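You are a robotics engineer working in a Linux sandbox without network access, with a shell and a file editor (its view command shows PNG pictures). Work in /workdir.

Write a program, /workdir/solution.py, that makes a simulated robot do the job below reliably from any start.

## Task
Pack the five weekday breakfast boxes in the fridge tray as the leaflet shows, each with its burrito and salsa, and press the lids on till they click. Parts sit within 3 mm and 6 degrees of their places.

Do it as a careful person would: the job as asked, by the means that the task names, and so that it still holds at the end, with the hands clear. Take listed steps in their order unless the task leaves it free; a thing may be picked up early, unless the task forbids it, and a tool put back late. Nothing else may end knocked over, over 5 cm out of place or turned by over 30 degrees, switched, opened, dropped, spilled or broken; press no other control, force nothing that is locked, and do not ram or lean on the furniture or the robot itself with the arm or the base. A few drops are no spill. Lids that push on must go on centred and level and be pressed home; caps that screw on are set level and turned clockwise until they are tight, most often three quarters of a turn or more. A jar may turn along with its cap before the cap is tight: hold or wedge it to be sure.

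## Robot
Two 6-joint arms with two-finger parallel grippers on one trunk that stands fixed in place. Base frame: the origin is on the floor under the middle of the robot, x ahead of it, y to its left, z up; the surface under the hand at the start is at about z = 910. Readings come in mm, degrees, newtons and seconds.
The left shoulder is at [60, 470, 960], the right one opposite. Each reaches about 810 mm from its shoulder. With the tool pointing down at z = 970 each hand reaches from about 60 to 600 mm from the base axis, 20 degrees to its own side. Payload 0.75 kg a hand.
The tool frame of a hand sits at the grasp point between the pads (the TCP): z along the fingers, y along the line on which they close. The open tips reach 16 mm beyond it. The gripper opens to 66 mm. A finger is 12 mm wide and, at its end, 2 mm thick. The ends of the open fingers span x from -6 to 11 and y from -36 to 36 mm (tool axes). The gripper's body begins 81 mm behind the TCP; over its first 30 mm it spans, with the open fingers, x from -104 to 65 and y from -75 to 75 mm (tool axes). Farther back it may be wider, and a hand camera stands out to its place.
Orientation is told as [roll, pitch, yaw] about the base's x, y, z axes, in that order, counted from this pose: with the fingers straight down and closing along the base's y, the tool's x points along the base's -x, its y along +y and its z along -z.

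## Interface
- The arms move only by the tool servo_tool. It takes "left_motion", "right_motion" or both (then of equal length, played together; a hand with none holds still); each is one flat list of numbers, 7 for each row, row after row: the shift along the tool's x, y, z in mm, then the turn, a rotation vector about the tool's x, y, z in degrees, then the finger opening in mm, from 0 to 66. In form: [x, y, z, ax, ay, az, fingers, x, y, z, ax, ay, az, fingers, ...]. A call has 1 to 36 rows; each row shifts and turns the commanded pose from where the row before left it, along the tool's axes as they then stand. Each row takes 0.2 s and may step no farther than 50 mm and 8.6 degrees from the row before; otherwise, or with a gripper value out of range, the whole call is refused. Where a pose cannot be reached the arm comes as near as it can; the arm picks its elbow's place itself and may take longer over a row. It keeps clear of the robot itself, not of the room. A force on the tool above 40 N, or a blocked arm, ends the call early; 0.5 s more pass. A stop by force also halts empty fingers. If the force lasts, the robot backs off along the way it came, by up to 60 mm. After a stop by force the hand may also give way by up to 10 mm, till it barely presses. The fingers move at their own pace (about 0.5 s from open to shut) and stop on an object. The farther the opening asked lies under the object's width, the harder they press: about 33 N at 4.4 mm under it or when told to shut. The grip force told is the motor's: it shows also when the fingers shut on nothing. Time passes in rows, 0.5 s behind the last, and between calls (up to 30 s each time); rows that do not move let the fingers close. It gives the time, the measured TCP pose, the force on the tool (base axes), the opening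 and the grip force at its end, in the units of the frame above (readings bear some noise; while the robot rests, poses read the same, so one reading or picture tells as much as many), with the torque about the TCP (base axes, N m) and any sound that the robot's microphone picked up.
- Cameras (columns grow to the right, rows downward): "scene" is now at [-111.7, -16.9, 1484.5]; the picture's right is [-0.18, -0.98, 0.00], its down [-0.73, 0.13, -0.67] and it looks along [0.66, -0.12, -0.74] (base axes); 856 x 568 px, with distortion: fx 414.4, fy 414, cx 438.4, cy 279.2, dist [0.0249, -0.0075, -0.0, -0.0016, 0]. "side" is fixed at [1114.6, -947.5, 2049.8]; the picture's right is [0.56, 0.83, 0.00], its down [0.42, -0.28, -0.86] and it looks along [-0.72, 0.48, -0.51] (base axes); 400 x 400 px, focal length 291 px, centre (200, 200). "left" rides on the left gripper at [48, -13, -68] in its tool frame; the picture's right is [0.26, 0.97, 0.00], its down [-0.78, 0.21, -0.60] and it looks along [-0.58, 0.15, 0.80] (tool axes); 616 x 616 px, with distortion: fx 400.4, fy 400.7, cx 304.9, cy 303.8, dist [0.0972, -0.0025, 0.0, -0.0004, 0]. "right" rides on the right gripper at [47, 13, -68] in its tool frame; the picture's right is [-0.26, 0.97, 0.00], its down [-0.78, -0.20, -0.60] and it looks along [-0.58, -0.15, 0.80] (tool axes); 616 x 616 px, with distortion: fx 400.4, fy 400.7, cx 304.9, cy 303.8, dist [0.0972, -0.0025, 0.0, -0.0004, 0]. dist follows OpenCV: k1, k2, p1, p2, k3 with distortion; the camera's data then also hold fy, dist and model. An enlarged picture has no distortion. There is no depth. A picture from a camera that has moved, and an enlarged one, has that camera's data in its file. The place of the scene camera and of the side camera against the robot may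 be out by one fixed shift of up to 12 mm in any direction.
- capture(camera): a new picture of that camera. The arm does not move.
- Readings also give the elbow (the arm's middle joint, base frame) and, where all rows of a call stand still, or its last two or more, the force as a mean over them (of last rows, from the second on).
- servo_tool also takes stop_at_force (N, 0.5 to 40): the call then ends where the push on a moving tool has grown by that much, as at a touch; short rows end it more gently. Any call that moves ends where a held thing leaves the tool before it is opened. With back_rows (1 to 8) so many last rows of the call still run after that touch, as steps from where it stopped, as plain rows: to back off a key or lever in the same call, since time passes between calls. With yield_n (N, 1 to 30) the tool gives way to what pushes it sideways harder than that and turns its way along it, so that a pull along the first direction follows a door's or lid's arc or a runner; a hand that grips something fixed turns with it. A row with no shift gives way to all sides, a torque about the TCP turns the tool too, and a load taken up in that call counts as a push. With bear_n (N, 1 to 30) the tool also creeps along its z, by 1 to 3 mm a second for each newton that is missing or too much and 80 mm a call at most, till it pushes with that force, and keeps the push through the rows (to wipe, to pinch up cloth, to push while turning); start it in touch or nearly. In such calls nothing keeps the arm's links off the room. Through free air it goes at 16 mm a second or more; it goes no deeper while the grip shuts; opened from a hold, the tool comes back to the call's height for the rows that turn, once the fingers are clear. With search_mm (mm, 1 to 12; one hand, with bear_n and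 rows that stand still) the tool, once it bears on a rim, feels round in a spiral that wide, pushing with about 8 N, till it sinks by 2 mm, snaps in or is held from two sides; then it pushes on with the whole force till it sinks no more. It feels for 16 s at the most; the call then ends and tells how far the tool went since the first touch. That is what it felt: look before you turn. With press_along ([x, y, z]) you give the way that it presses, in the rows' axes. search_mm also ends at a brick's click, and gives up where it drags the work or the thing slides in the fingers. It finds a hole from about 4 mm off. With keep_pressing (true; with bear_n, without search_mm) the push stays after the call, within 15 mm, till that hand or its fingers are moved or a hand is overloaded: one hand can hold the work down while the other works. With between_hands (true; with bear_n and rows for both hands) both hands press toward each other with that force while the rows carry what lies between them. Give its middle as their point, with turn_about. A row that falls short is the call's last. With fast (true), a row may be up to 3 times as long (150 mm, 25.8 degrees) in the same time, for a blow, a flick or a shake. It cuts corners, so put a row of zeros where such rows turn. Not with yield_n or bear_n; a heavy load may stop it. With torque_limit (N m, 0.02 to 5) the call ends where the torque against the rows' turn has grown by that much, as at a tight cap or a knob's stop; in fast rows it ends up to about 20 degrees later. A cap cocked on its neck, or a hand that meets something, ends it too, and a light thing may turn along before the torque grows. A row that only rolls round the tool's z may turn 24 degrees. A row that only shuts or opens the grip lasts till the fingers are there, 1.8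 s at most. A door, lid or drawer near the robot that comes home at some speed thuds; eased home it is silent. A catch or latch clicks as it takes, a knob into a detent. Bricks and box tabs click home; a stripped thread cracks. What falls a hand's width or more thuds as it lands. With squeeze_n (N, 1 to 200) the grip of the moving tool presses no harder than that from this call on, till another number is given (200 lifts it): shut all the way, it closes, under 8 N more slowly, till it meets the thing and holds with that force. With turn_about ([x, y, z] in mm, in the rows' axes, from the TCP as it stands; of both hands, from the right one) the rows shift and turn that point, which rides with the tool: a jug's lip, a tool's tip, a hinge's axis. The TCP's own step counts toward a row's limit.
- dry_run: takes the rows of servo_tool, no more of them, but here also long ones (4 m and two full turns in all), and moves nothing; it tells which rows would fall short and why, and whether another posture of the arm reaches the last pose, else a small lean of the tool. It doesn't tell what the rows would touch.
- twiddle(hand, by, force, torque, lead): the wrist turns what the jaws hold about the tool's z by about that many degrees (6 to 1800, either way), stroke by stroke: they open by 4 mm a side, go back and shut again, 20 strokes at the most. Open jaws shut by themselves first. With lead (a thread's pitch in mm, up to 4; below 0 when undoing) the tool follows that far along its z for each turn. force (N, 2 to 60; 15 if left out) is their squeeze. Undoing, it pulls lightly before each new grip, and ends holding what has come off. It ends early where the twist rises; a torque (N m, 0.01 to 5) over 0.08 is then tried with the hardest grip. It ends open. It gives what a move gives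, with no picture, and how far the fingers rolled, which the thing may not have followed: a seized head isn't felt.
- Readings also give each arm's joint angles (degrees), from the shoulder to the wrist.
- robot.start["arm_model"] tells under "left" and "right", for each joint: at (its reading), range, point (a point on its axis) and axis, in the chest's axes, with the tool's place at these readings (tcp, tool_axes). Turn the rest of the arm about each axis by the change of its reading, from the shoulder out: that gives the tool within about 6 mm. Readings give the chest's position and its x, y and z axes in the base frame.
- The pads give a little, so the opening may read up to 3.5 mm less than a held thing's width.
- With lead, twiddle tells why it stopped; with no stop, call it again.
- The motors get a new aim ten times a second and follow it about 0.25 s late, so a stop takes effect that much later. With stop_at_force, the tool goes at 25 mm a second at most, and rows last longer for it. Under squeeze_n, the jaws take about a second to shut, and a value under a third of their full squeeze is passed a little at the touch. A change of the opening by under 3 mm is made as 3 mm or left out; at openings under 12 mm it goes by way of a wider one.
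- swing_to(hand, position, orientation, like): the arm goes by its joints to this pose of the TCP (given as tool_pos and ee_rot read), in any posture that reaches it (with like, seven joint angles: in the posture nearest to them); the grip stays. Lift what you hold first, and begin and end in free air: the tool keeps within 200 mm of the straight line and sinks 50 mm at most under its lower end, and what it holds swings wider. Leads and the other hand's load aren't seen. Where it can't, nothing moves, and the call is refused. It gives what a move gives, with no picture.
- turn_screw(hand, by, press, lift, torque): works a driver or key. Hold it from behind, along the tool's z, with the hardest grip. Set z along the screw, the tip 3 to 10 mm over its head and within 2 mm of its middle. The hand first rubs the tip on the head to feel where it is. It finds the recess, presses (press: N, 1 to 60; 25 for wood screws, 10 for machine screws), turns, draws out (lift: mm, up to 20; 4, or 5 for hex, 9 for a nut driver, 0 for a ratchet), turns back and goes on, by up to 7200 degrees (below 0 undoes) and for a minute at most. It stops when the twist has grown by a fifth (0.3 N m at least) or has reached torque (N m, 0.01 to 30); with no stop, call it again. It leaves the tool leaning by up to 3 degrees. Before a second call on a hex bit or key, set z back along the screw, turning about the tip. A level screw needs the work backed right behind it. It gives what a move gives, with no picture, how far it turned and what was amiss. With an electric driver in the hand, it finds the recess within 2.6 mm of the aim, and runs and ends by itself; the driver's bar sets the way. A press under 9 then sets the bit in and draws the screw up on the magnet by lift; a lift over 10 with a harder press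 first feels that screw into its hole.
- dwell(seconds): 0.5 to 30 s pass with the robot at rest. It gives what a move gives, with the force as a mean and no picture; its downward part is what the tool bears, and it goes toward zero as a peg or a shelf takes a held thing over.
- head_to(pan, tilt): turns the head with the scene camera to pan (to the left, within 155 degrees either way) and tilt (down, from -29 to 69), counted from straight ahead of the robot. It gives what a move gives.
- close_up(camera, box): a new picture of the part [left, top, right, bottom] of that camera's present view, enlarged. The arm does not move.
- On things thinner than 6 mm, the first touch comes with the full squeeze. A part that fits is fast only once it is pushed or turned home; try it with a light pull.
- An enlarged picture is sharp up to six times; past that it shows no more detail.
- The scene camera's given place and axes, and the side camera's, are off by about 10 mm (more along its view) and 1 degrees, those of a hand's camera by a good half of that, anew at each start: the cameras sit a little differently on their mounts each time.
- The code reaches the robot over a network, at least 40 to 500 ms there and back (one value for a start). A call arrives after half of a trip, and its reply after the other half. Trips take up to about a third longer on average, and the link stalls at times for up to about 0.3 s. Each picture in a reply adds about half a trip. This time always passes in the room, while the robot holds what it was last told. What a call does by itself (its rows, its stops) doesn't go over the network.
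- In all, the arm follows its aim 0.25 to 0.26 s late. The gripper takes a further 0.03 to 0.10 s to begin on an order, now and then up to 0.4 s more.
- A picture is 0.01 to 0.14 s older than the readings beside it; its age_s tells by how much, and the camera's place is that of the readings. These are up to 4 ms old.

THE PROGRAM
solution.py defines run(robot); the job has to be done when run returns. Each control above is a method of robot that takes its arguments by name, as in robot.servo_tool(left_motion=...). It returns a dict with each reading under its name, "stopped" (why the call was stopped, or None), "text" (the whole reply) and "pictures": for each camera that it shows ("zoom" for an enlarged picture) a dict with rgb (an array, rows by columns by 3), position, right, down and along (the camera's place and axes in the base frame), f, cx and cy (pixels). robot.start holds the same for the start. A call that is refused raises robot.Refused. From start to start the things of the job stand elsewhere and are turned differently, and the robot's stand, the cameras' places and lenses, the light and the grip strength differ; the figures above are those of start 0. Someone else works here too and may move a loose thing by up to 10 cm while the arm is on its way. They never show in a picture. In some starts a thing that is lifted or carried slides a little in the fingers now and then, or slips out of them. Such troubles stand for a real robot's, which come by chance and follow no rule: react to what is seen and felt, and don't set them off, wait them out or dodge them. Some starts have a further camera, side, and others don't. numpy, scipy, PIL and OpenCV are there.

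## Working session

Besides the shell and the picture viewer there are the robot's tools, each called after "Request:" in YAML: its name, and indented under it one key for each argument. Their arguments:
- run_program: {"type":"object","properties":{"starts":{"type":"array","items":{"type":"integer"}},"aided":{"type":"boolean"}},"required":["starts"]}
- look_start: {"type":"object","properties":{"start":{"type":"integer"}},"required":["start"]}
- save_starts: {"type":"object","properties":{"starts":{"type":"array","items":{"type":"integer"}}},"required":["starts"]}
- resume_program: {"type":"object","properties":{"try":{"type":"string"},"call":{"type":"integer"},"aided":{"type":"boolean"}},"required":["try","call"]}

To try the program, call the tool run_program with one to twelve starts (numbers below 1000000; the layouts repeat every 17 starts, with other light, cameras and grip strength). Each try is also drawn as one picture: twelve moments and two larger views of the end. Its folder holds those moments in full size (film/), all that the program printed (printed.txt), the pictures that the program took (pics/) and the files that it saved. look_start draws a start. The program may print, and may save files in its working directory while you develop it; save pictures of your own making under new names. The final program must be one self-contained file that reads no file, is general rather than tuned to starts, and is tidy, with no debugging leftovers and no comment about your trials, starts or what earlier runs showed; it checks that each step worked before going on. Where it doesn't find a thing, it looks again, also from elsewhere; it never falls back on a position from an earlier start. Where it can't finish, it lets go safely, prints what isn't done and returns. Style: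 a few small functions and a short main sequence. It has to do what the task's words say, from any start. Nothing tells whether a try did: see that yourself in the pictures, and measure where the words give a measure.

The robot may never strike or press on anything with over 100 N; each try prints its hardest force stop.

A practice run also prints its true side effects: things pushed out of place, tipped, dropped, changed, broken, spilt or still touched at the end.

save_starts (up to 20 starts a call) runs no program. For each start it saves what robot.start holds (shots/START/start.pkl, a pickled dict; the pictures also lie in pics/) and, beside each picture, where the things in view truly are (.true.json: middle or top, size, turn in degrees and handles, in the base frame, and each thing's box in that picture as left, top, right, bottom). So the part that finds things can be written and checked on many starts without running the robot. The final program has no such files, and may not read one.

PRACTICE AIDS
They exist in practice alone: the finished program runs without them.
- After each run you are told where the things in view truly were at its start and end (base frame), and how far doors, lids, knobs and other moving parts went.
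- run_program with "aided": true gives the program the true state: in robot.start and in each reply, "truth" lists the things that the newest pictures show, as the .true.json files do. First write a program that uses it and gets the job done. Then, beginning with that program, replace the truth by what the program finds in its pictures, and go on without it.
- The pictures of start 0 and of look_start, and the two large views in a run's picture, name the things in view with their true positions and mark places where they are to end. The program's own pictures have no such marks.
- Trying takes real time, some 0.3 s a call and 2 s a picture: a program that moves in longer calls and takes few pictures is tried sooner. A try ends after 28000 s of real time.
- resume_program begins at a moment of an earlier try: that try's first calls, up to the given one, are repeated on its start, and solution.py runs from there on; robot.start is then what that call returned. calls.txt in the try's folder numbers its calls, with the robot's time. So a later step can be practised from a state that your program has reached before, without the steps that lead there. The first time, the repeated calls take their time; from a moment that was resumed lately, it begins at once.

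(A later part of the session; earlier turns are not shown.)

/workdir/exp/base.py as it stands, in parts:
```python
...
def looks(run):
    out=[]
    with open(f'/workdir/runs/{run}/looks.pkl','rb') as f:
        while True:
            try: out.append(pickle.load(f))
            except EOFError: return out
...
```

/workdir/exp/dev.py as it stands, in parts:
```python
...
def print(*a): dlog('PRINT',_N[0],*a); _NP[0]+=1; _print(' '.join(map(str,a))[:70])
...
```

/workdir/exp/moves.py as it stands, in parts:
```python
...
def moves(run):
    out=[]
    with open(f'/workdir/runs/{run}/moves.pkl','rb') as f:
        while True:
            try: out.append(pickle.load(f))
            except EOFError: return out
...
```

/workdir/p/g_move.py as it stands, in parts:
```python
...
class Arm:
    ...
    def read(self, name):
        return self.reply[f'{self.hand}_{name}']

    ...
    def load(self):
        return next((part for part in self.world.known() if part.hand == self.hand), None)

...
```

```bash
cd /workdir; cat > exp/mv.py <<'E'
import sys,pickle,numpy as np
np.set_printoptions(precision=1,suppress=True,linewidth=200)
def stream(f):
    with open(f,'rb') as h:
        while True:
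            try: yield pickle.load(h)
            except EOFError: return
a,b=int(sys.argv[2]),int(sys.argv[3]); every=int(sys.argv[4]) if len(sys.argv)>4 else 0
for m in stream(f'/workdir/runs/{sys.argv[1]}/moves.pkl'):
    if a<=m['n']<=b:
        c=[x for x in m['c'] if x is not None]
        print(m['n'],m['hand'][0],len(m['c']),'cmd',c[-1] if c else None,'q-cmd',m['q']-c[-1] if c else m['q'],'F',m['F'])
        if every:
            for x in c[::every]: print('       ',x)
E
python3 exp/mv.py 033_start59 105 107 2;  python3 exp/mv.py 033_start59 108 119; echo; python3 exp/mv.py 033_start55 202 257
```

```text
105 l 16 cmd [ -0.2  14.7  91.4  -4.8 114.   -4.3] q-cmd [-0.   1.1  0.4  0.1 -0.1  0.2] F [-1.6, 0.1, -1.9]
        [ -0.2  22.2  91.5  -4.8 114.   -4.3]
        [ -0.2  21.3  91.5  -4.8 114.   -4.3]
        [ -0.2  19.6  91.5  -4.8 114.   -4.3]
        [ -0.2  17.7  91.5  -4.8 114.   -4.3]
        [ -0.2  15.8  91.4  -4.8 114.   -4.3]
        [ -0.2  14.5  91.4  -4.8 114.   -4.3]
        [ -0.2  14.   91.4  -4.8 114.   -4.3]
        [ -0.2  14.   91.4  -4.8 114.   -4.3]
107 l 32 cmd [ 42.2  43.2  46.9  37.2  57.7 114.1] q-cmd [ -42.4  -30.3   36.2  -42.2   67.8 -119. ] F [0.9, -0.7, -3.4]
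        [ -0.2  13.7  90.3  -4.8 115.4  -4.5]
        [  0.   12.   85.   -5.1 122.4  -4.8]
        [  0.   11.5  81.1  -5.2 126.9  -5. ]
        [  1.1  13.4  80.4  -2.2 127.3  -0.6]
        [  4.1  15.3  78.2   5.5 127.7  10.9]
        [  8.8  18.2  74.6  17.4 125.2  28.5]
        [ 14.7  22.1  69.8  29.9 118.6  48.6]
        [ 21.2  26.6  63.7  39.2 107.5  67.3]
        [27.8 31.4 56.8 43.5 94.2 83.4]
        [33.7 36.3 49.4 42.6 81.7 97.6]
        [ 38.4  40.7  42.3  39.   72.5 109.8]
        [ 41.4  44.   36.8  34.8  67.5 118.7]
        [ 42.4  45.3  34.6  33.   66.  122. ]
        [ 42.4  42.4  42.4  35.4  61.4 117.6]
        [ 42.1  44.1  47.4  37.5  57.5 113.9]
        [ 42.1  44.1  47.4  37.5  57.5 113.9]
109 l 4 cmd [ 35.4  12.   59.2  81.8 118.1  95.1] q-cmd [ -35.4    0.8   23.8  -87.2    7.4 -100. ] F [1.0, 0.2, -3.3]
110 l 4 cmd [ 35.8  12.   57.8  81.5 118.   95.4] q-cmd [ -35.8   -1.1   26.1  -87.     7.2 -101.7] F [0.1, -0.4, -1.1]
111 l 4 cmd [ 35.6  10.5  56.7  81.8 117.9  93.7] q-cmd [ -37.2   -2.5   28.7  -87.4    7.5 -105.5] F [-3.0, -0.9, -2.4]
112 l 4 cmd [ 33.7   8.1  56.7  86.3 119.9  88.8] q-cmd [ -35.6   -0.1   28.7  -92.3    5.7 -102.1] F [-2.2, -0.3, -3.1]
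113 l 4 cmd [ 33.4   8.1  55.4  87.  120.4  87.5] q-cmd [ -35.5   -1.    30.5  -93.     5.1 -102.6] F [5.9, 0.2, -0.2]
114 l 4 cmd [ 32.9   7.6  54.3  88.2 120.7  85.5] q-cmd [ -35.1   -1.4   32.2  -94.2    4.8 -102.1] F [5.4, 0.2, 0.9]
115 l 4 cmd [ 32.6   7.1  53.2  89.1 120.8  84. ] q-cmd [ -35.3   -2.6   34.7  -94.8    4.6 -103. ] F [6.1, 0.4, 1.5]
117 l 14 cmd [  0.3  15.6  88.   -4.1 112.5  -3.5] q-cmd [-14.2  30.7 -75.4 -27.1  12.4 -50.2] F [0.5, 0.7, -0.3]
118 l 4 cmd [  6.3  46.3 109.7 -45.3 140.2  -4. ] q-cmd [-20.3   9.9 -55.4 -62.7 -19.7 -37.6] F [-9.7, -3.4, 6.1]
119 l 4 cmd [ 20.4  55.7  99.7 -20.  141.5 -38.6] q-cmd [-33.5  -2.9 -39.1 -83.8 -16.2   0.3] F [-2.8, -1.0, -0.9]

202 l 10 cmd [-1.2 44.9 38.3 35.2 94.6 82.3] q-cmd [-0.   1.7  0.5 -0.2 -0.2  0.1] F [-1.2, -0.7, -2.3]
205 l 62 cmd [  57.6   53.    21.7  -31.2   84.2 -127.2] q-cmd [ 0.   1.3  0.5  0.2 -0.  -0.2] F [2.4, -4.2, 0.3]
207 l 4 cmd [  57.6   52.9   11.2  -31.1   88.5 -129.8] q-cmd [ 0.1 -0.4  2.2  0.  -0.6  0.8] F [-1.3, 2.6, 0.2]
208 l 4 cmd [  57.5   51.4   10.4  -31.1   88.2 -129.8] q-cmd [-0.  -0.7  3.   0.2 -0.8  0.7] F [-0.7, 1.9, -0.5]
209 l 4 cmd [  57.4   50.1    9.4  -30.9   88.8 -130.1] q-cmd [ 0.  -0.6  5.   0.2 -1.9  1.2] F [0.1, -1.1, -2.4]
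210 l 20 cmd [  57.4   61.    11.4  -30.9   88.  -129.6] q-cmd [ 0.  -0.6  3.6  0.2 -1.3  1.2] F [-2.0, 2.7, -0.9]
212 l 4 cmd [  57.4   60.1    7.9  -31.    89.4 -130.8] q-cmd [ 0.1 -1.9  7.1  0.  -2.7  1.8] F [-1.6, 1.8, -0.3]
213 l 4 cmd [  57.4   58.4    7.   -30.9   89.8 -131. ] q-cmd [ 0.  -3.2 11.8  0.3 -5.2  2.9] F [4.9, -6.9, -1.2]
214 l 4 cmd [  57.4   55.7    6.   -30.9   90.5 -131.3] q-cmd [ 0.  -6.3 15.8  0.2 -6.6  3.8] F [-0.1, -0.1, -1.2]
215 l 4 cmd [  57.4   50.3    5.5  -30.8   91.  -131.5] q-cmd [ 0.2 -6.4 14.5 -0.1 -6.   4. ] F [-3.5, 6.6, -2.0]
216 l 4 cmd [  57.5   45.4    4.3  -30.9   91.5 -131.7] q-cmd [ 0.1 -7.4 16.6 -0.1 -6.8  4.5] F [-3.9, 6.8, -5.3]
217 l 4 cmd [  57.5   39.9    3.7  -30.9   91.8 -131.9] q-cmd [ 0.1 -7.3 16.2 -0.1 -6.6  4.2] F [-3.4, 3.9, -3.5]
218 l 4 cmd [  57.5   35.1    2.7  -30.7   92.2 -132.2] q-cmd [ 0.  -9.7 20.8  0.2 -8.8  5.2] F [-4.8, 5.6, -5.9]
220 l 48 cmd [  57.4   59.1   13.6  -30.5   87.8 -129.6] q-cmd [ 0.  -0.4  6.   0.3 -2.4  1.3] F [6.2, -9.3, -1.1]
221 l 4 cmd [  57.4   61.2    3.3  -31.    92.  -132. ] q-cmd [ 0.1 -9.2 20.  -0.1 -8.4  5.1] F [-1.6, 2.9, 0.8]
222 l 4 cmd [  57.5   54.9    2.6  -30.8   92.6 -132.3] q-cmd [ 0.  -9.2 20.2  0.1 -8.4  5.3] F [-5.6, 8.3, -3.8]
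223 l 4 cmd [  57.4   49.2    1.7  -30.7   93.  -132.5] q-cmd [  0.3 -10.2  22.   -0.1  -9.    5.6] F [-4.5, 7.2, -4.3]
224 l 4 cmd [  57.5   42.9    0.8  -31.3   93.6 -132.7] q-cmd [-0.  -7.9 17.6  0.3 -7.4  4.1] F [-3.7, 4.3, -3.6]
225 l 4 cmd [  57.4   39.4   -0.3  -30.8   93.6 -132.9] q-cmd [ -0.  -11.6  24.3   0.2 -10.3   6.2] F [-1.0, 2.1, -0.6]
226 l 4 cmd [  57.4   32.7   -0.8  -30.5   94.3 -133.2] q-cmd [ -0.1 -14.1  29.3   0.1 -12.4   7.4] F [-2.3, 2.3, -2.5]
227 l 4 cmd [  57.8   24.2   -1.3  -31.3   95.3 -133.4] q-cmd [ -0.4 -12.1  25.4   0.5 -10.7   6.6] F [-1.7, 3.8, -6.4]
229 l 66 cmd [  57.6   61.4    9.6  -31.1   91.4 -130.6] q-cmd [ 0.1 -2.5  9.6  0.1 -4.   2.1] F [5.8, -9.1, 0.8]
230 l 4 cmd [  57.6   64.2   -1.4  -31.2   94.3 -133.2] q-cmd [  0.1 -12.4  27.1   0.1 -11.4   7. ] F [-4.9, 9.1, -2.8]
231 l 4 cmd [  57.6   57.6   -1.9  -31.3   95.2 -133.5] q-cmd [  0.  -12.5  26.9   0.1 -11.    6.9] F [-5.6, 8.1, -4.2]
232 l 4 cmd [  57.6   51.3   -2.9  -31.3   95.6 -133.7] q-cmd [ -0.  -13.8  29.2   0.3 -12.2   7.3] F [-4.8, 8.3, -5.7]
233 l 4 cmd [  57.6   44.3   -3.5  -31.2   96.  -133.9] q-cmd [ -0.3 -15.7  33.1   0.5 -14.1   8.2] F [-4.3, 7.1, -6.2]
234 l 4 cmd [  58.    35.9   -4.1  -31.7   96.8 -134.1] q-cmd [ -0.  -16.6  34.9   0.5 -14.9   9. ] F [-4.3, 7.1, -8.2]
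235 l 4 cmd [  57.9   27.3   -4.7  -31.6   97.3 -134.4] q-cmd [ -0.1 -16.1  34.3   0.1 -14.7   9.2] F [-3.6, 4.2, -8.2]
236 l 4 cmd [  57.9   19.7   -5.8  -31.7   97.6 -134.6] q-cmd [  0.1 -18.6  38.3  -0.1 -16.1  10.1] F [-1.2, 4.0, -8.5]
239 l 76 cmd [  58.    60.1   13.4  -31.8   90.7 -129.5] q-cmd [ 0.1  0.7  1.6  0.2 -0.5  0.2] F [2.7, -2.9, 0.0]
240 l 4 cmd [  57.5   68.8   -6.2  -31.1   96.5 -134.3] q-cmd [ -0.  -18.5  39.2  -0.1 -16.9  10.2] F [-7.2, 9.7, -2.6]
241 l 4 cmd [  57.8   58.9   -5.6  -31.2   98.2 -134.7] q-cmd [ -0.2 -17.1  36.2   0.6 -15.6   8.9] F [-5.4, 9.3, -5.1]
242 l 4 cmd [  57.7   50.9   -6.8  -31.3   98.3 -134.9] q-cmd [  0.1 -18.2  38.5  -0.1 -16.4  10.1] F [-4.5, 9.2, -5.5]
243 l 4 cmd [  57.7   42.4   -7.6  -31.6   98.9 -135.1] q-cmd [  0.1 -19.1  39.8   0.  -16.5  10.3] F [-4.9, 6.7, -7.8]
244 l 4 cmd [  57.7   33.5   -8.3  -31.7   99.3 -135.4] q-cmd [  0.1 -19.7  40.8   0.1 -17.1  10.5] F [-2.2, 4.8, -7.0]
245 l 4 cmd [  57.7   24.6   -9.2  -31.5   99.8 -135.6] q-cmd [  0.7 -21.2  43.8  -0.3 -18.5  11.6] F [-1.7, 4.1, -9.6]
246 l 4 cmd [  57.6   15.    -9.6  -31.7  100.5 -135.9] q-cmd [ -0.1 -21.1  43.3   0.6 -18.5  11. ] F [-1.1, 2.3, -8.0]
249 l 85 cmd [  57.3   62.     9.7  -31.4   93.5 -131. ] q-cmd [ 0.2 -1.5  4.7  0.2 -1.7  1.3] F [-2.5, 4.0, -0.1]
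252 l 62 cmd [ -1.4  50.9  27.1  35.1 100.1  79.5] q-cmd [  33.7  -28.4   42.6  -50.    25.1 -122.6] F [-0.1, 0.4, -3.0]
253 l 4 cmd [ 24.   28.2 -42.9 -48.4 161.4 -21.4] q-cmd [  6.9  -5.8 110.9  33.6 -36.1 -24.2] F [-0.2, -0.3, -2.6]
254 l 4 cmd [ 25.   28.2 -43.9 -47.2 158.6 -20.3] q-cmd [  5.5  -6.6 110.7  35.5 -34.5 -24.6] F [3.1, -1.5, 2.0]
255 l 4 cmd [ 22.2  27.8 -42.4 -40.1 154.4 -15.9] q-cmd [  8.4  -5.8 108.4  31.1 -34.  -27.6] F [0.2, -0.2, 1.5]
256 l 4 cmd [ 19.8  27.8 -33.9 -33.2 144.2 -11. ] q-cmd [ 14.6  -3.8 102.9  26.  -32.4 -29.4] F [0.6, -0.1, 2.8]
257 l 4 cmd [ 17.4  29.  -10.9 -28.9 124.9 -11.4] q-cmd [ 24.4  -3.5  91.6  17.6 -30.3 -28.5] F [-2.8, 2.3, 1.3]
```

```bash
cd /workdir; python3 - <<'E'
exec(open('exp/base.py').read())
def stream(f):
    with open(f,'rb') as h:
        while True:
            try: yield pickle.load(h)
            except EOFError: return
for d in stream('runs/033_start59/looks.pkl'):
    if d['n']==108: print(d['reply']['text']); print({k:v for k,v in d['reply'].items() if k not in('text','truth','pictures')})
E
sed -n 105,110p runs/033_start59/calls.txt | cut -c1-300; sed -n 250,254p runs/033_start55/calls.txt | cut -c1-300; python3 exp/mv.py 033_start55 252 252 3
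python3 - <<'E'
import pickle,json
s=pickle.load(open('/workdir/shots/0/start.pkl','rb'))
for j in s['arm_model']['left']['joints'] if 'joints' in s['arm_model']['left'] else []: print(j)
print(str(s['arm_model']['left'])[:1500])
E
```

```text
t: 274.8
left_tool_pos: [351.2, 485.0, 1058.6]
left_ee_rot: [2.3, 41.7, -2.5]
left_ft_force: [0.9, -0.7, -3.4]
left_moment: [-0.03, -0.15, 0.02]
left_opening: 1.8
left_grip_force: 32.4
left_joint angles: [-0.1, 12.9, 0.0, 83.1, -5.0, 125.5, -4.9]
left_elbow: [184.9, 470.0, 1239.1]
left hand out of reach, approached as far as the arm can: row 5 (row 5: joint 5 at its end (1 is at the shoulder); short by 6.0 mm and 0.0 degrees)
right_tool_pos: [373.0, -422.3, 1148.6]
right_ee_rot: [3.9, 27.4, 152.7]
right_ft_force: [-0.5, -0.3, -0.4]
right_moment: [0.0, -0.01, 0.05]
right_opening: 66.0
right_grip_force: 0.0
right_joint angles: [23.2, -17.8, 0.0, 96.0, -23.5, 86.9, -130.5]
right_elbow: [28.1, -484.4, 1264.1]
left joints allow a turn about the tool's z of: [170.0, -180.0]
chest position: [-0.0, -0.0, 960.2]
chest axes: [[1.0, 0.0, 0.0], [0.0, 1.0, 0.0], [0.0, 0.0, 1.0]]
head pan, tilt: [-3.8, 37.7]
{'stopped': None, 't': 274.8, 'left_tool_pos': [351.2, 485.0, 1058.6], 'left_ee_rot': [2.3, 41.7, -2.5], 'left_ft_force': [0.9, -0.7, -3.4], 'left_moment': [-0.03, -0.15, 0.02], 'left_opening': 1.8, 'left_grip_force': 32.4, 'left_joint angles': [-0.1, 12.9, 0.0, 83.1, -5.0, 125.5, -4.9], 'left_elbow': [184.9, 470.0, 1239.1], 'left hand out of reach, approached as far as the arm can': 'row 5 (row 5: joint 5 at its end (1 is at the shoulder); short by 6.0 mm and 0.0 degrees)', 'right_tool_pos': [373.0, -422.3, 1148.6], 'right_ee_rot': [3.9, 27.4, 152.7], 'right_ft_force': [-0.5, -0.3, -0.4], 'right_moment': [0.0, -0.01, 0.05], 'right_opening':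 66.0, 'right_grip_force': 0.0, 'right_joint angles': [23.2, -17.8, 0.0, 96.0, -23.5, 86.9, -130.5], 'right_elbow': [28.1, -484.4, 1264.1], "left joints allow a turn about the tool's z of": [170.0, -180.0], 'chest position': [-0.0, -0.0, 960.2], 'chest axes': [[1.0, 0.0, 0.0], [0.0, 1.0, 0.0], [0.0, 0.0, 1.0]], 'head pan, tilt': [-3.8, 37.7]}
105 272.0 s servo_tool
106 272.3 s capture
107 274.8 s servo_tool
108 275.2 s capture
109 276.6 s servo_tool
110 278.2 s servo_tool
250 672.8 s dwell
251 680.0 s servo_tool
252 681.0 s servo_tool
253 681.9 s servo_tool
254 683.5 s servo_tool
252 l 62 cmd [ -1.4  50.9  27.1  35.1 100.1  79.5] q-cmd [  33.7  -28.4   42.6  -50.    25.1 -122.6] F [-0.1, 0.4, -3.0]
        [  57.3   59.9   15.9  -31.6   92.  -129.4]
        [  57.3   54.8   16.9  -31.1  100.1 -134.3]
        [  57.3   52.1    5.8  -31.7  103.4 -136.3]
        [  56.6   49.6   20.7  -32.1   97.8 -130.7]
        [  54.9   44.7   30.   -33.2   97.2 -123.7]
        [  52.2   39.1   40.2  -34.4  103.1 -113.4]
        [  48.6   33.5   50.   -34.   106.8 -100.5]
        [ 44.1  28.3  58.7 -31.9 112.4 -85.5]
        [ 39.   24.   65.7 -26.8 119.1 -68.1]
        [ 33.5  21.2  70.1 -18.2 125.1 -48.2]
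        [ 27.8  20.2  71.7  -6.4 129.1 -26. ]
        [ 22.   22.7  60.1   6.6 125.1  -2.9]
        [ 16.5  25.7  55.7  18.3 122.5  19. ]
        [ 11.5  30.1  48.8  27.  118.1  38.3]
        [  7.   35.4  40.   32.4 113.4  54.6]
        [  3.4  41.2  30.2  35.1 109.8  68.1]
        [  0.7  46.9  20.1  36.1 108.   78.6]
        [ -1.   51.8  10.8  36.4 112.7  85.9]
        [ -1.5  54.3   6.   36.6 113.4  88.9]
        [-1.5 49.9 30.8 34.9 99.2 79. ]
        [-1.5 51.8 32.2 34.8 97.9 78.1]
{'at': [-0.14, -2.88, 0.0, 82.57, 0.02, 101.16, -0.19], 'range': [[-175.0, 175.0], [-104.0, 70.0], [0.0, 0.0], [2.0, 178.0], [-175.0, 175.0], [-105.0, 126.0], [-175.0, 175.0]], 'point': [[60.0, 470.0, -48.0], [60.0, 470.0, 0.0], [60.0, 470.0, 0.0], [104.4, 470.1, 302.6], [301.2, 470.6, 338.4], [399.6, 470.8, 356.3], [398.0, 470.8, 251.5]], 'axis': [[0.0, 0.0, -1.0], [-0.0025, 1.0, 0.0], [0.0, 0.0, 0.0], [-0.0025, 1.0, 0.0], [-0.9839, -0.0024, -0.1789], [-0.0024, 1.0, -0.0003], [0.0148, 0.0004, 0.9999]], 'slides': [False, False, False, False, False, False, False], 'tcp': [396.7, 470.8, 156.6], 'tool_axes': [[-0.9999, 0.0, 0.014], [0.0, 1.0, -0.0004], [-0.014, -0.0004, -0.9999]]}
```

```bash
cd /workdir; grep -v -E "^   (fingers)|None \['stops" runs/033_start65/log.txt | awk '/PICK.*yellow box/{on=1} on{print; n++} n>105{exit}' | cut -c1-200
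```

```text
PICK 148 yellow box (771,260,910,20) Lp-81/46
  look 150 l t=400 obox:1.00/22 ybox:1.00/39
TROUBLE in pick the yellow box has moved
PRINT 150 Trying again: the yellow box has moved
RECOVER 150 
INSPECT 153 [693.  245.4]
  look 155 l t=412 gtra:0.87/54 obox:1.00/90 ybox:0.98/55
ADVANCE 155
PICK 156 yellow box (770,260,911,20) Lp-81/46
  look 158 l t=418 obox:1.00/34 ybox:1.00/40
   settle 160 1.4 n 2 d=605
   settle 164 1.0 n 3 d=605
   ~ 166 box[759, 264, 926][-3, -1, 0]
   stroke 168 0 2.7 n 4 [ 1.   0.5  0.   1.1  0.  -0. ] F [-1.0, 0.6, -1.3]
TROUBLE in pick the fingers missed the yellow box
PRINT 169 Trying again: the fingers missed the yellow box
RECOVER 169 
INSPECT 173 [692.1 245.5]
  look 175 l t=455  LOST orange box
ADVANCE 175
SEEK 175 orange box [623.6 274.2]
INSPECT 176 [623.6 274.2]
  look 178 l t=462 gtra:0.94/68 rbox:1.00/27 +orange box(623,274,910,-93)
SURVEY 178 1
ADVANCE 178
SEEK 178 yellow box [769.5 258. ]
INSPECT 179 [769.5 258. ]
  look 181 l t=469 obox:1.00/106
INSPECT 182 [769.5 328. ]
  look 184 l t=474 obox:1.00/22 +yellow box(768,260,910,19)
SURVEY 184 1
ADVANCE 184
PICK 185 yellow box (768,260,910,19) Lp-81/46
  look 187 l t=482 obox:1.00/35 ybox:1.00/39
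   settle 189 0.9 n 2 d=604
   settle 197 5.8 n 7 d=604
   ~ 199 box[757, 264, 926][-2, 0, 0]
   ~ 200 box[758, 265, 926][1, 1, 0]
   ~ 201 box[758, 267, 926][0, 2, 0]
   ~ 202 box[759, 268, 926][1, 1, 0]
   stroke 202 0 -18.5 n 5 [-7.3  2.2 -0.  -7.8  3.5 -0. ] F [5.2, -1.1, -2.1]
   ~ 203 box[758, 268, 926][-1, 0, 0]
   settle 210 7.7 n 7 d=604
   ~ 213 box[755, 267, 926][-3, -1, 0]
   stroke 214 0 4.1 n 4 [-8.7  4.9  0.  -9.2  6.6 -0.5] F [6.1, -0.6, -2.1]
   ~ 215 box[752, 266, 926][-3, -1, 0]
   settle 222 18.1 n 7 d=604
   ~ 225 box[753, 266, 926][1, 0, 0]
   ~ 226 box[606, 282, 926][-8, 4, 0] box[745, 265, 926][-8, -1, 0]
   stroke 226 0 18.3 n 4 [-17.4   9.4   0.  -18.   11.4  -0.4] F [-8.6, 1.2, 0.2]
TROUBLE in pick the fingers did not get down at the yellow box
PRINT 226 Trying again: the fingers did not get down at the yellow box
RECOVER 226 
   ~ 227 box[746, 265, 926][1, 0, 0]
INSPECT 229 [672.4 253.1]
  look 231 l t=607 gtra:0.81/74 obox:1.00/86 ybox:1.00/57
ADVANCE 231
PICK 232 yellow box (754,261,910,17) Lp-81/41
  look 234 l t=615 obox:0.95/43 ybox:1.00/41
   settle 235 1.4 n 1 d=605
   ~ 237 box[745, 266, 926][-1, 1, 0]
   settle 237 0.4 n 1 d=605
   ~ 238 box[743, 267, 926][-2, 1, 0]
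   ~ 239 box[605, 282, 926][-1, 0, 0] box[740, 274, 926][-3, 7, 0]
   ~ 240 box[601, 284, 926][-4, 2, 0] box[737, 278, 926][-3, 4, 0]
   ~ 241 box[598, 286, 926][-3, 2, 0]
   stroke 241 0 13.7 n 4 [ 2.2 -0.7  0.   2.3 -0.9 -0.1] F [4.5, -1.4, 5.5]
   settle 243 0.9 n 1 d=605
   stroke 246 0 10.0 n 3 [-0.3 -6.1  0.  -0.4 -5.6  0.3] F [-4.4, 0.5, 9.1]
   ~ 253 box[726, 275, 926][0, 2, 0]
   ! 253 servo_tool stopped in row 4 (left hand): the force on the tool passed its limit at 42 N (the readings are from after the stop); the commanded pose is now the measured one ['stops so far: 1, t
TROUBLE in pick stopped in row 4 (left hand): the force on the tool passed its limit at 42 N (the readings are from after the stop); the commanded pose is now the measured one
PRINT 253 Trying again: stopped in row 4 (left hand): the force on the tool passed its limit at 42 N (the readings are from after the stop); the commanded pose is now the measured one
RECOVER 253 
   ~ 254 box[725, 278, 926][-1, 3, 0]
   ~ 256 box[716, 282, 926][-9, 4, 0]
   ~ 257 box[716, 285, 926][0, 3, 0]
   ~ 258 box[594, 286, 926][-4, 0, 0]
INSPECT 258 [679.4 251.9]
   ~ 259 box[589, 286, 926][-5, 0, 0]
  look 260 l t=667 gtra:0.86/37
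ADVANCE 260
PICK 261 yellow box (759,259,910,17) Lp-81/46
   ~ 262 box[586, 286, 926][-3, 0, 0]
   ! 262 servo_tool None ['heard: thud', 'stops so far: 1, the hardest at 42 N']
  look 263 l t=674 
INSPECT 263 [759.1 259.4]
  look 266 l t=682  LOST yellow box
TROUBLE in pick the yellow box has moved
PRINT 266 Trying again: the yellow box has moved
RECOVER 266 
INSPECT 269 [739.  245.4]
  look 271 l t=695 gtra:0.79/24 obox:0.84/64
ADVANCE 271
SEEK 271 yellow box [759.1 259.4]
INSPECT 272 [759.1 259.4]
  look 274 l t=701 obox:0.96/50
INSPECT 275 [759.1 329.4]
  look 277 l t=707 
INSPECT 278 [759.1 189.4]
  look 280 l t=714 
SURVEY 280 1
  look 285 l t=736 gtra:0.98/258 gbox:0.95/21 rbur:1.00/64 gbur:1.00/64 rbur:1.00/51 rbur:0.93/30
  look 288 l t=742 gtra:1.00/46 rbur:0.97/64 gbur:0.94/34 gbur:0.98/51 rbur:1.00/66
  look 291 l t=749 gtra:1.00/50 rbox:1.00/81 rbur:1.00/22 gbur:1.00/66 rbur:1.00/66
  look 294 l t=754 gtra:1.00/46 rbox:1.00/106 obox:1.00/106 gbur:1.00/66 rbur:1.00/66
```

```bash
cd /workdir; python3 - <<'E'
import pickle,glob,numpy as np
np.set_printoptions(precision=2,suppress=True,linewidth=200)
def stream(f):
    with open(f,'rb') as h:
        while True:
            try: yield pickle.load(h)
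            except EOFError: return
for run in sorted(glob.glob('runs/03[23]*')):
    M=list(stream(run+'/moves.pkl')); T=np.array([m['trim'] for m in M]); C=np.array([c for m in M for c in m['c'] if c is not None])
    print(run[-11:],'trim',np.abs(T).max((0,1)),'p99',np.percentile(np.abs(T).max(1),99,axis=0),'q3min %.1f q5 %.1f..%.1f q2max %.1f q46 %.0f %.0f'%(C[:,2].min(),C[:,4].min(),C[:,4].max(),C[:,1].max(),abs(C[:,3]).max(),abs(C[:,5]).max()))
E
```

```text
032_start22 trim [0.53 1.06 1.17 1.01 1.03 0.5 ] p99 [0.17 0.64 0.84 0.45 0.63 0.35] q3min 21.4 q5 19.7..123.2 q2max 57.6 q46 59 165
032_start34 trim [0.37 0.88 1.28 0.64 0.64 0.69] p99 [0.21 0.74 0.74 0.36 0.45 0.58] q3min 20.7 q5 9.9..123.3 q2max 59.7 q46 73 163
032_start36 trim [0.65 2.35 3.02 1.62 1.29 2.03] p99 [0.41 2.09 1.89 1.22 0.79 1.21] q3min 18.3 q5 24.8..123.6 q2max 61.1 q46 69 163
032_start38 trim [ 0.67  3.28 11.08  1.63  5.37  2.76] p99 [0.49 2.48 6.   0.93 2.91 1.46] q3min -0.2 q5 32.1..123.7 q2max 62.7 q46 69 164
032_start40 trim [0.28 0.99 1.79 0.63 1.05 0.83] p99 [0.11 0.63 0.72 0.47 0.52 0.49] q3min 21.9 q5 29.8..123.2 q2max 56.4 q46 61 165
032_start41 trim [0.4  2.41 1.42 2.01 1.02 1.6 ] p99 [0.23 1.8  1.19 1.52 0.56 1.29] q3min 20.7 q5 22.3..123.7 q2max 55.0 q46 64 161
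032_start43 trim [0.14 0.72 2.99 0.41 1.18 0.63] p99 [0.12 0.48 1.98 0.39 0.8  0.45] q3min 16.5 q5 22.6..123.7 q2max 64.2 q46 71 163
032_start46 trim [0.25 0.47 0.82 0.46 0.48 0.61] p99 [0.15 0.38 0.54 0.33 0.4  0.46] q3min 24.7 q5 24.0..123.4 q2max 53.3 q46 69 163
032_start47 trim [0.37 2.41 1.76 1.48 0.88 1.72] p99 [0.17 1.98 0.99 1.17 0.68 1.4 ] q3min 21.5 q5 17.3..123.8 q2max 55.1 q46 61 171
032_start50 trim [0.31 1.61 1.33 0.65 0.82 0.54] p99 [0.29 1.42 0.79 0.6  0.62 0.46] q3min 34.8 q5 29.4..123.7 q2max 52.0 q46 68 164
033_start52 trim [0.21 0.55 1.17 0.48 0.73 0.68] p99 [0.14 0.36 0.62 0.31 0.41 0.44] q3min 20.9 q5 5.8..123.9 q2max 58.8 q46 65 159
033_start54 trim [0.19 0.61 1.37 0.72 0.67 0.78] p99 [0.15 0.4  1.1  0.53 0.51 0.56] q3min 21.3 q5 11.9..123.9 q2max 55.4 q46 69 161
033_start55 trim [ 2.6  12.51 32.76  3.13 15.71  8.47] p99 [ 2.38 10.98 28.16  2.83 13.41  7.32] q3min -51.8 q5 29.6..167.5 q2max 68.8 q46 57 213
033_start56 trim [0.32 1.2  0.79 0.52 0.43 0.53] p99 [0.24 0.91 0.45 0.38 0.41 0.37] q3min 21.7 q5 20.1..124.9 q2max 52.9 q46 57 162
033_start57 trim [0.1  0.31 0.84 0.46 0.5  0.49] p99 [0.09 0.26 0.47 0.36 0.4  0.38] q3min 21.7 q5 30.3..123.5 q2max 53.9 q46 52 166
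033_start58 trim [0.11 0.59 1.21 0.45 0.56 0.43] p99 [0.09 0.41 0.69 0.33 0.51 0.37] q3min 20.9 q5 36.1..123.6 q2max 55.8 q46 54 163
033_start59 trim [1.12 1.79 7.43 1.48 3.82 1.75] p99 [1.   1.52 6.63 1.32 3.42 1.55] q3min 22.0 q5 52.9..142.4 q2max 55.7 q46 90 151
033_start61 trim [0.8  2.1  1.34 0.94 0.66 0.71] p99 [0.41 1.62 1.03 0.66 0.48 0.56] q3min 21.0 q5 4.1..123.8 q2max 56.1 q46 56 165
033_start62 trim [0.12 0.38 0.7  0.54 0.5  0.5 ] p99 [0.1  0.33 0.48 0.34 0.35 0.37] q3min 21.6 q5 30.4..122.9 q2max 52.6 q46 63 156
033_start65 trim [ 0.43  9.12 27.99  1.87 12.63  7.54] p99 [ 0.23  8.7  26.35  1.42 11.82  7.13] q3min -13.9 q5 17.3..125.1 q2max 72.3 q46 71 166
033_start66 trim [0.24 0.96 1.44 0.55 0.75 0.87] p99 [0.17 0.8  1.01 0.39 0.66 0.51] q3min 21.3 q5 22.1..123.5 q2max 55.8 q46 58 167
033_start67 trim [0.15 1.64 0.82 0.45 0.52 0.76] p99 [0.12 1.26 0.54 0.34 0.4  0.51] q3min 21.2 q5 31.2..123.8 q2max 59.1 q46 79 167
```

```bash
cd /workdir; cat exp/pics.py; python3 exp/pics.py 033_start65 150 155 158 184 187 234
```

```text
exec(open('/workdir/exp/base.py').read())
run=sys.argv[1]; ns=list(map(int,sys.argv[2:])); ims=[]
for d in looks(run):
    if d['n'] in ns:
        im=cv2.imdecode(d['pic']['rgb'],1); cv2.putText(im,str(d['n']),(5,25),0,.8,(255,255,0),2); ims.append(small(im,480))
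        print(d['n'],[(t['name'][-3:],t['centre'],t['tilt']) for t in d['truth'] if t['tilt'] not in (0,90)])
save('a',tile(ims,3))
150 []
155 []
158 []
184 []
187 []
234 []
```

View /workdir/v/a.png

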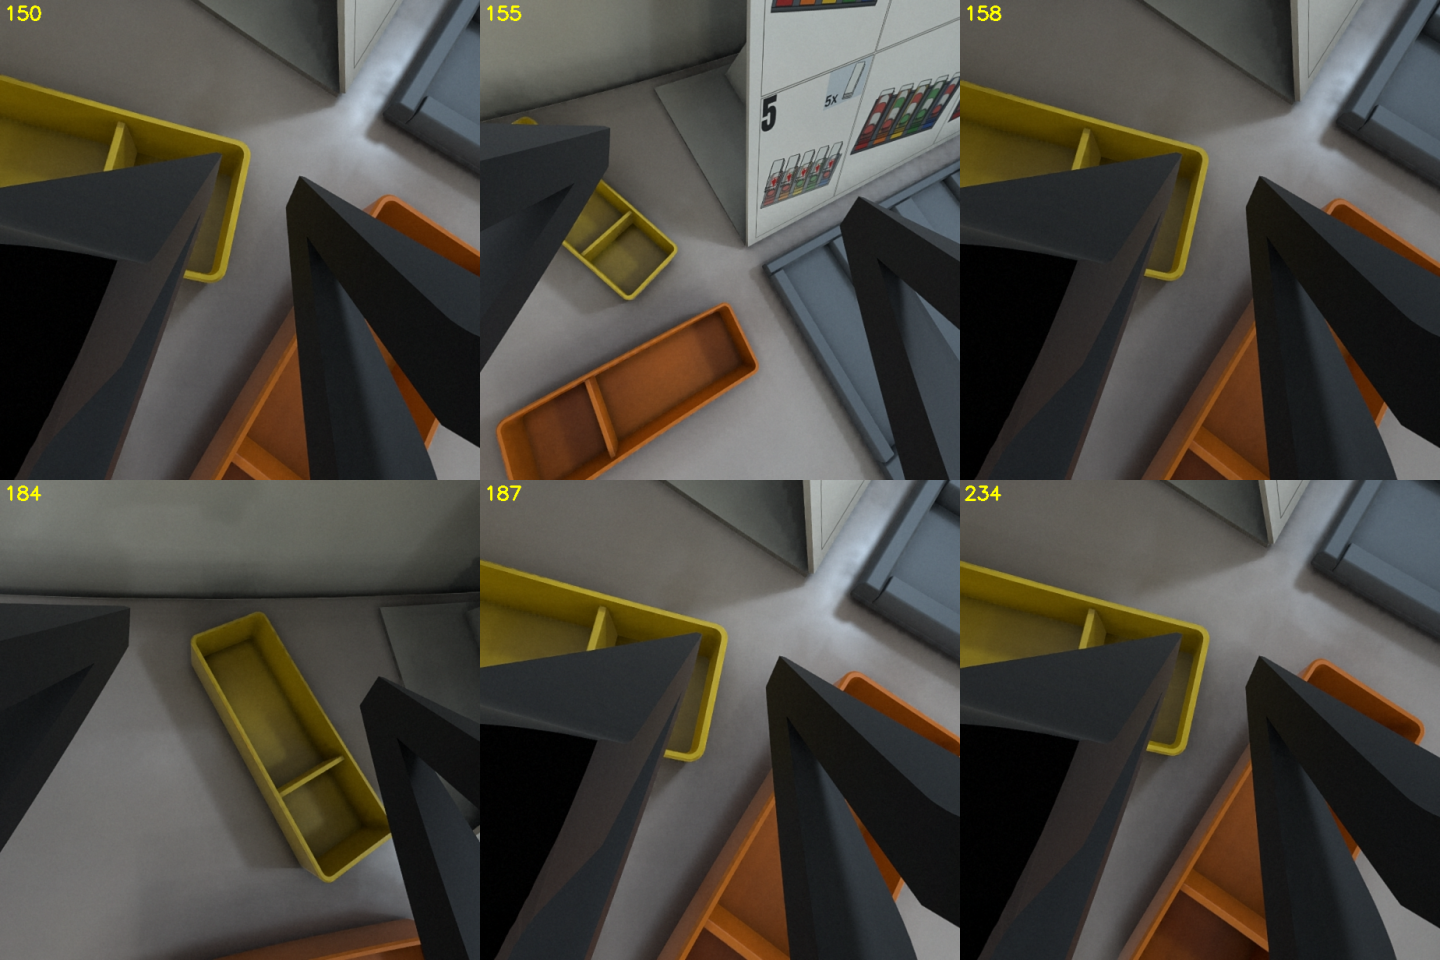

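```bash
cd /workdir; cat exp/base.py; cat exp/inhand.py
```

```text
import glob,pickle,time,sys,json
for f in sorted(glob.glob('/workdir/p/[a-y]_*.py')): exec(compile(open(f).read(),f,'exec'))
np.set_printoptions(precision=2,suppress=True,linewidth=200)
def save(name,im): cv2.imwrite('/workdir/v/'+name+'.png',np.ascontiguousarray(im[:,:,::-1]))
def tile(ims,n):
    h=max(i.shape[0] for i in ims); w=max(i.shape[1] for i in ims)
    ims=[cv2.copyMakeBorder(i,0,h-i.shape[0],0,w-i.shape[1],0) for i in ims]
    while len(ims)%n: ims.append(ims[0]*0)
    return np.vstack([np.hstack(ims[i:i+n]) for i in range(0,len(ims),n)])
def small(im,s): return cv2.resize(im,(s,s),interpolation=cv2.INTER_AREA)
def dots(im,uv,col,r=1.3):
    for u in uv:
        if abs(u).max()<2000: cv2.circle(im,(int(round(u[0]*8)),int(round(u[1]*8))),int(r*8),col,-1,cv2.LINE_AA,3)
def drawfit(im,view,fit,r=1.3):
    if not hasattr(fit,'good'): return
    uv=view.project(apply(fit.T,fit.edges[:,:3])); dots(im,uv[fit.good],(0,255,255),r); dots(im,uv[~fit.good],(255,0,255),r)
def views007(st):
    L=pickle.load(open(f'/workdir/runs/007_start{st}/log.pkl','rb'))
    return [View({'pictures':{d['hand']:d['pic']}},d['r'],d['hand']) for d in L],L

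def looks(run):
    out=[]
    with open(f'/workdir/runs/{run}/looks.pkl','rb') as f:
        while True:
            try: out.append(pickle.load(f))
            except EOFError: return out
def restore(s):
    W=World(); W.x=s['x'].copy(); W.P=s['P'].astype(float); W.last_q=dict(s['last_q']); W.leaflet=s['leaflet']
    for p,(b,h,d,*_) in zip(W.parts,s["parts"]): p.base,p.hand,p.day=b,h,d
    return W
def mkview(d):
    pic=dict(d['pic']); pic['rgb']=cv2.imdecode(pic['rgb'],1); return View({'pictures':{d['hand']:pic}},d['reply'],d['hand'])
def replay(run,ns,parts=None,n=3,name='a',size=616):
    L=[d for d in looks(run) if d['n'] in ns]; ims=[]
    for d in L:
        W=restore(d['world']); v=mkview(d); im=cv2.imdecode(d['pic']['rgb'],1); W.arrive(v); v.hide_fingers(W.relative(v,None))
        for p in W.known():
            if p.hand not in (None,v.hand) or (parts and p.kind not in parts): continue
            uv=v.project(apply(W.relative(v,p),corners(p.kind)))
            if (uv.max(0)<0).any() or (uv.min(0)>616).any(): continue
            try: f=W.fit(v,p)
            except Exception as e: print(d['n'],p,'ERR'); continue
            drawfit(im,v,f,2)
            if f.seen>=10: print(d['n'],p,p.hand,'%.2f/%d'%(f.match,f.seen),untwist(inv(W.relative(v,p))@f.T))
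        cv2.putText(im,str(d['n']),(5,25),0,.8,(255,255,0),2); ims.append(small(im,size))
    save(name,tile(ims,n))
def timeline(run,f=lambda t:True):
    last={}
    for d in looks(run):
        out=[]
        for t in d['truth'] or []:
            c=np.array(t['centre']); k=t['name'].split()[-1][:3]
            if not f(t): continue
            near=[(norm(c-v),kk) for kk,v in last.items() if kk[0]==k]
            dist,key=min(near) if near else (1e9,None)
            if dist>20: last[(k,len(last))]=c
            elif dist>0: out.append(f'{k}{c.astype(int).tolist()}{(c-last[key]).astype(int).tolist()}'); last[key]=c
        if out: print(d['n'],*out)
# refits the held part in given looks with a wide leeway and draws prior (red) and fit
exec(open('/workdir/exp/base.py').read())
ims=[]
for a in sys.argv[1:]:
    run,n=a.split(':')
    for d in looks(run):
        if d['n']==int(n):
            W=restore(d['world']); v=mkview(d); im=cv2.imdecode(d['pic']['rgb'],1); W.arrive(v); v.hide_fingers(W.relative(v,None))
            p=[p for p in W.known() if p.hand==v.hand][0]; T=W.relative(v,p)
            dots(im,v.project(apply(T,part_edges(p.kind,p.hue,inv(T)[:3,3])[:,:3])),(255,0,0),1.5)
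            W.loosen(p,slipping(W,p,[5,.3,5,1,8,1])); f=W.fit(v,p); drawfit(im,v,f,2)
            print(a,p,'%.2f/%d'%(f.match,f.seen),untwist(inv(T)@f.T)); cv2.putText(im,a[-6:],(5,25),0,.8,(255,255,0),2); ims.append(im)
save('a',tile(ims,min(3,len(ims))))
```

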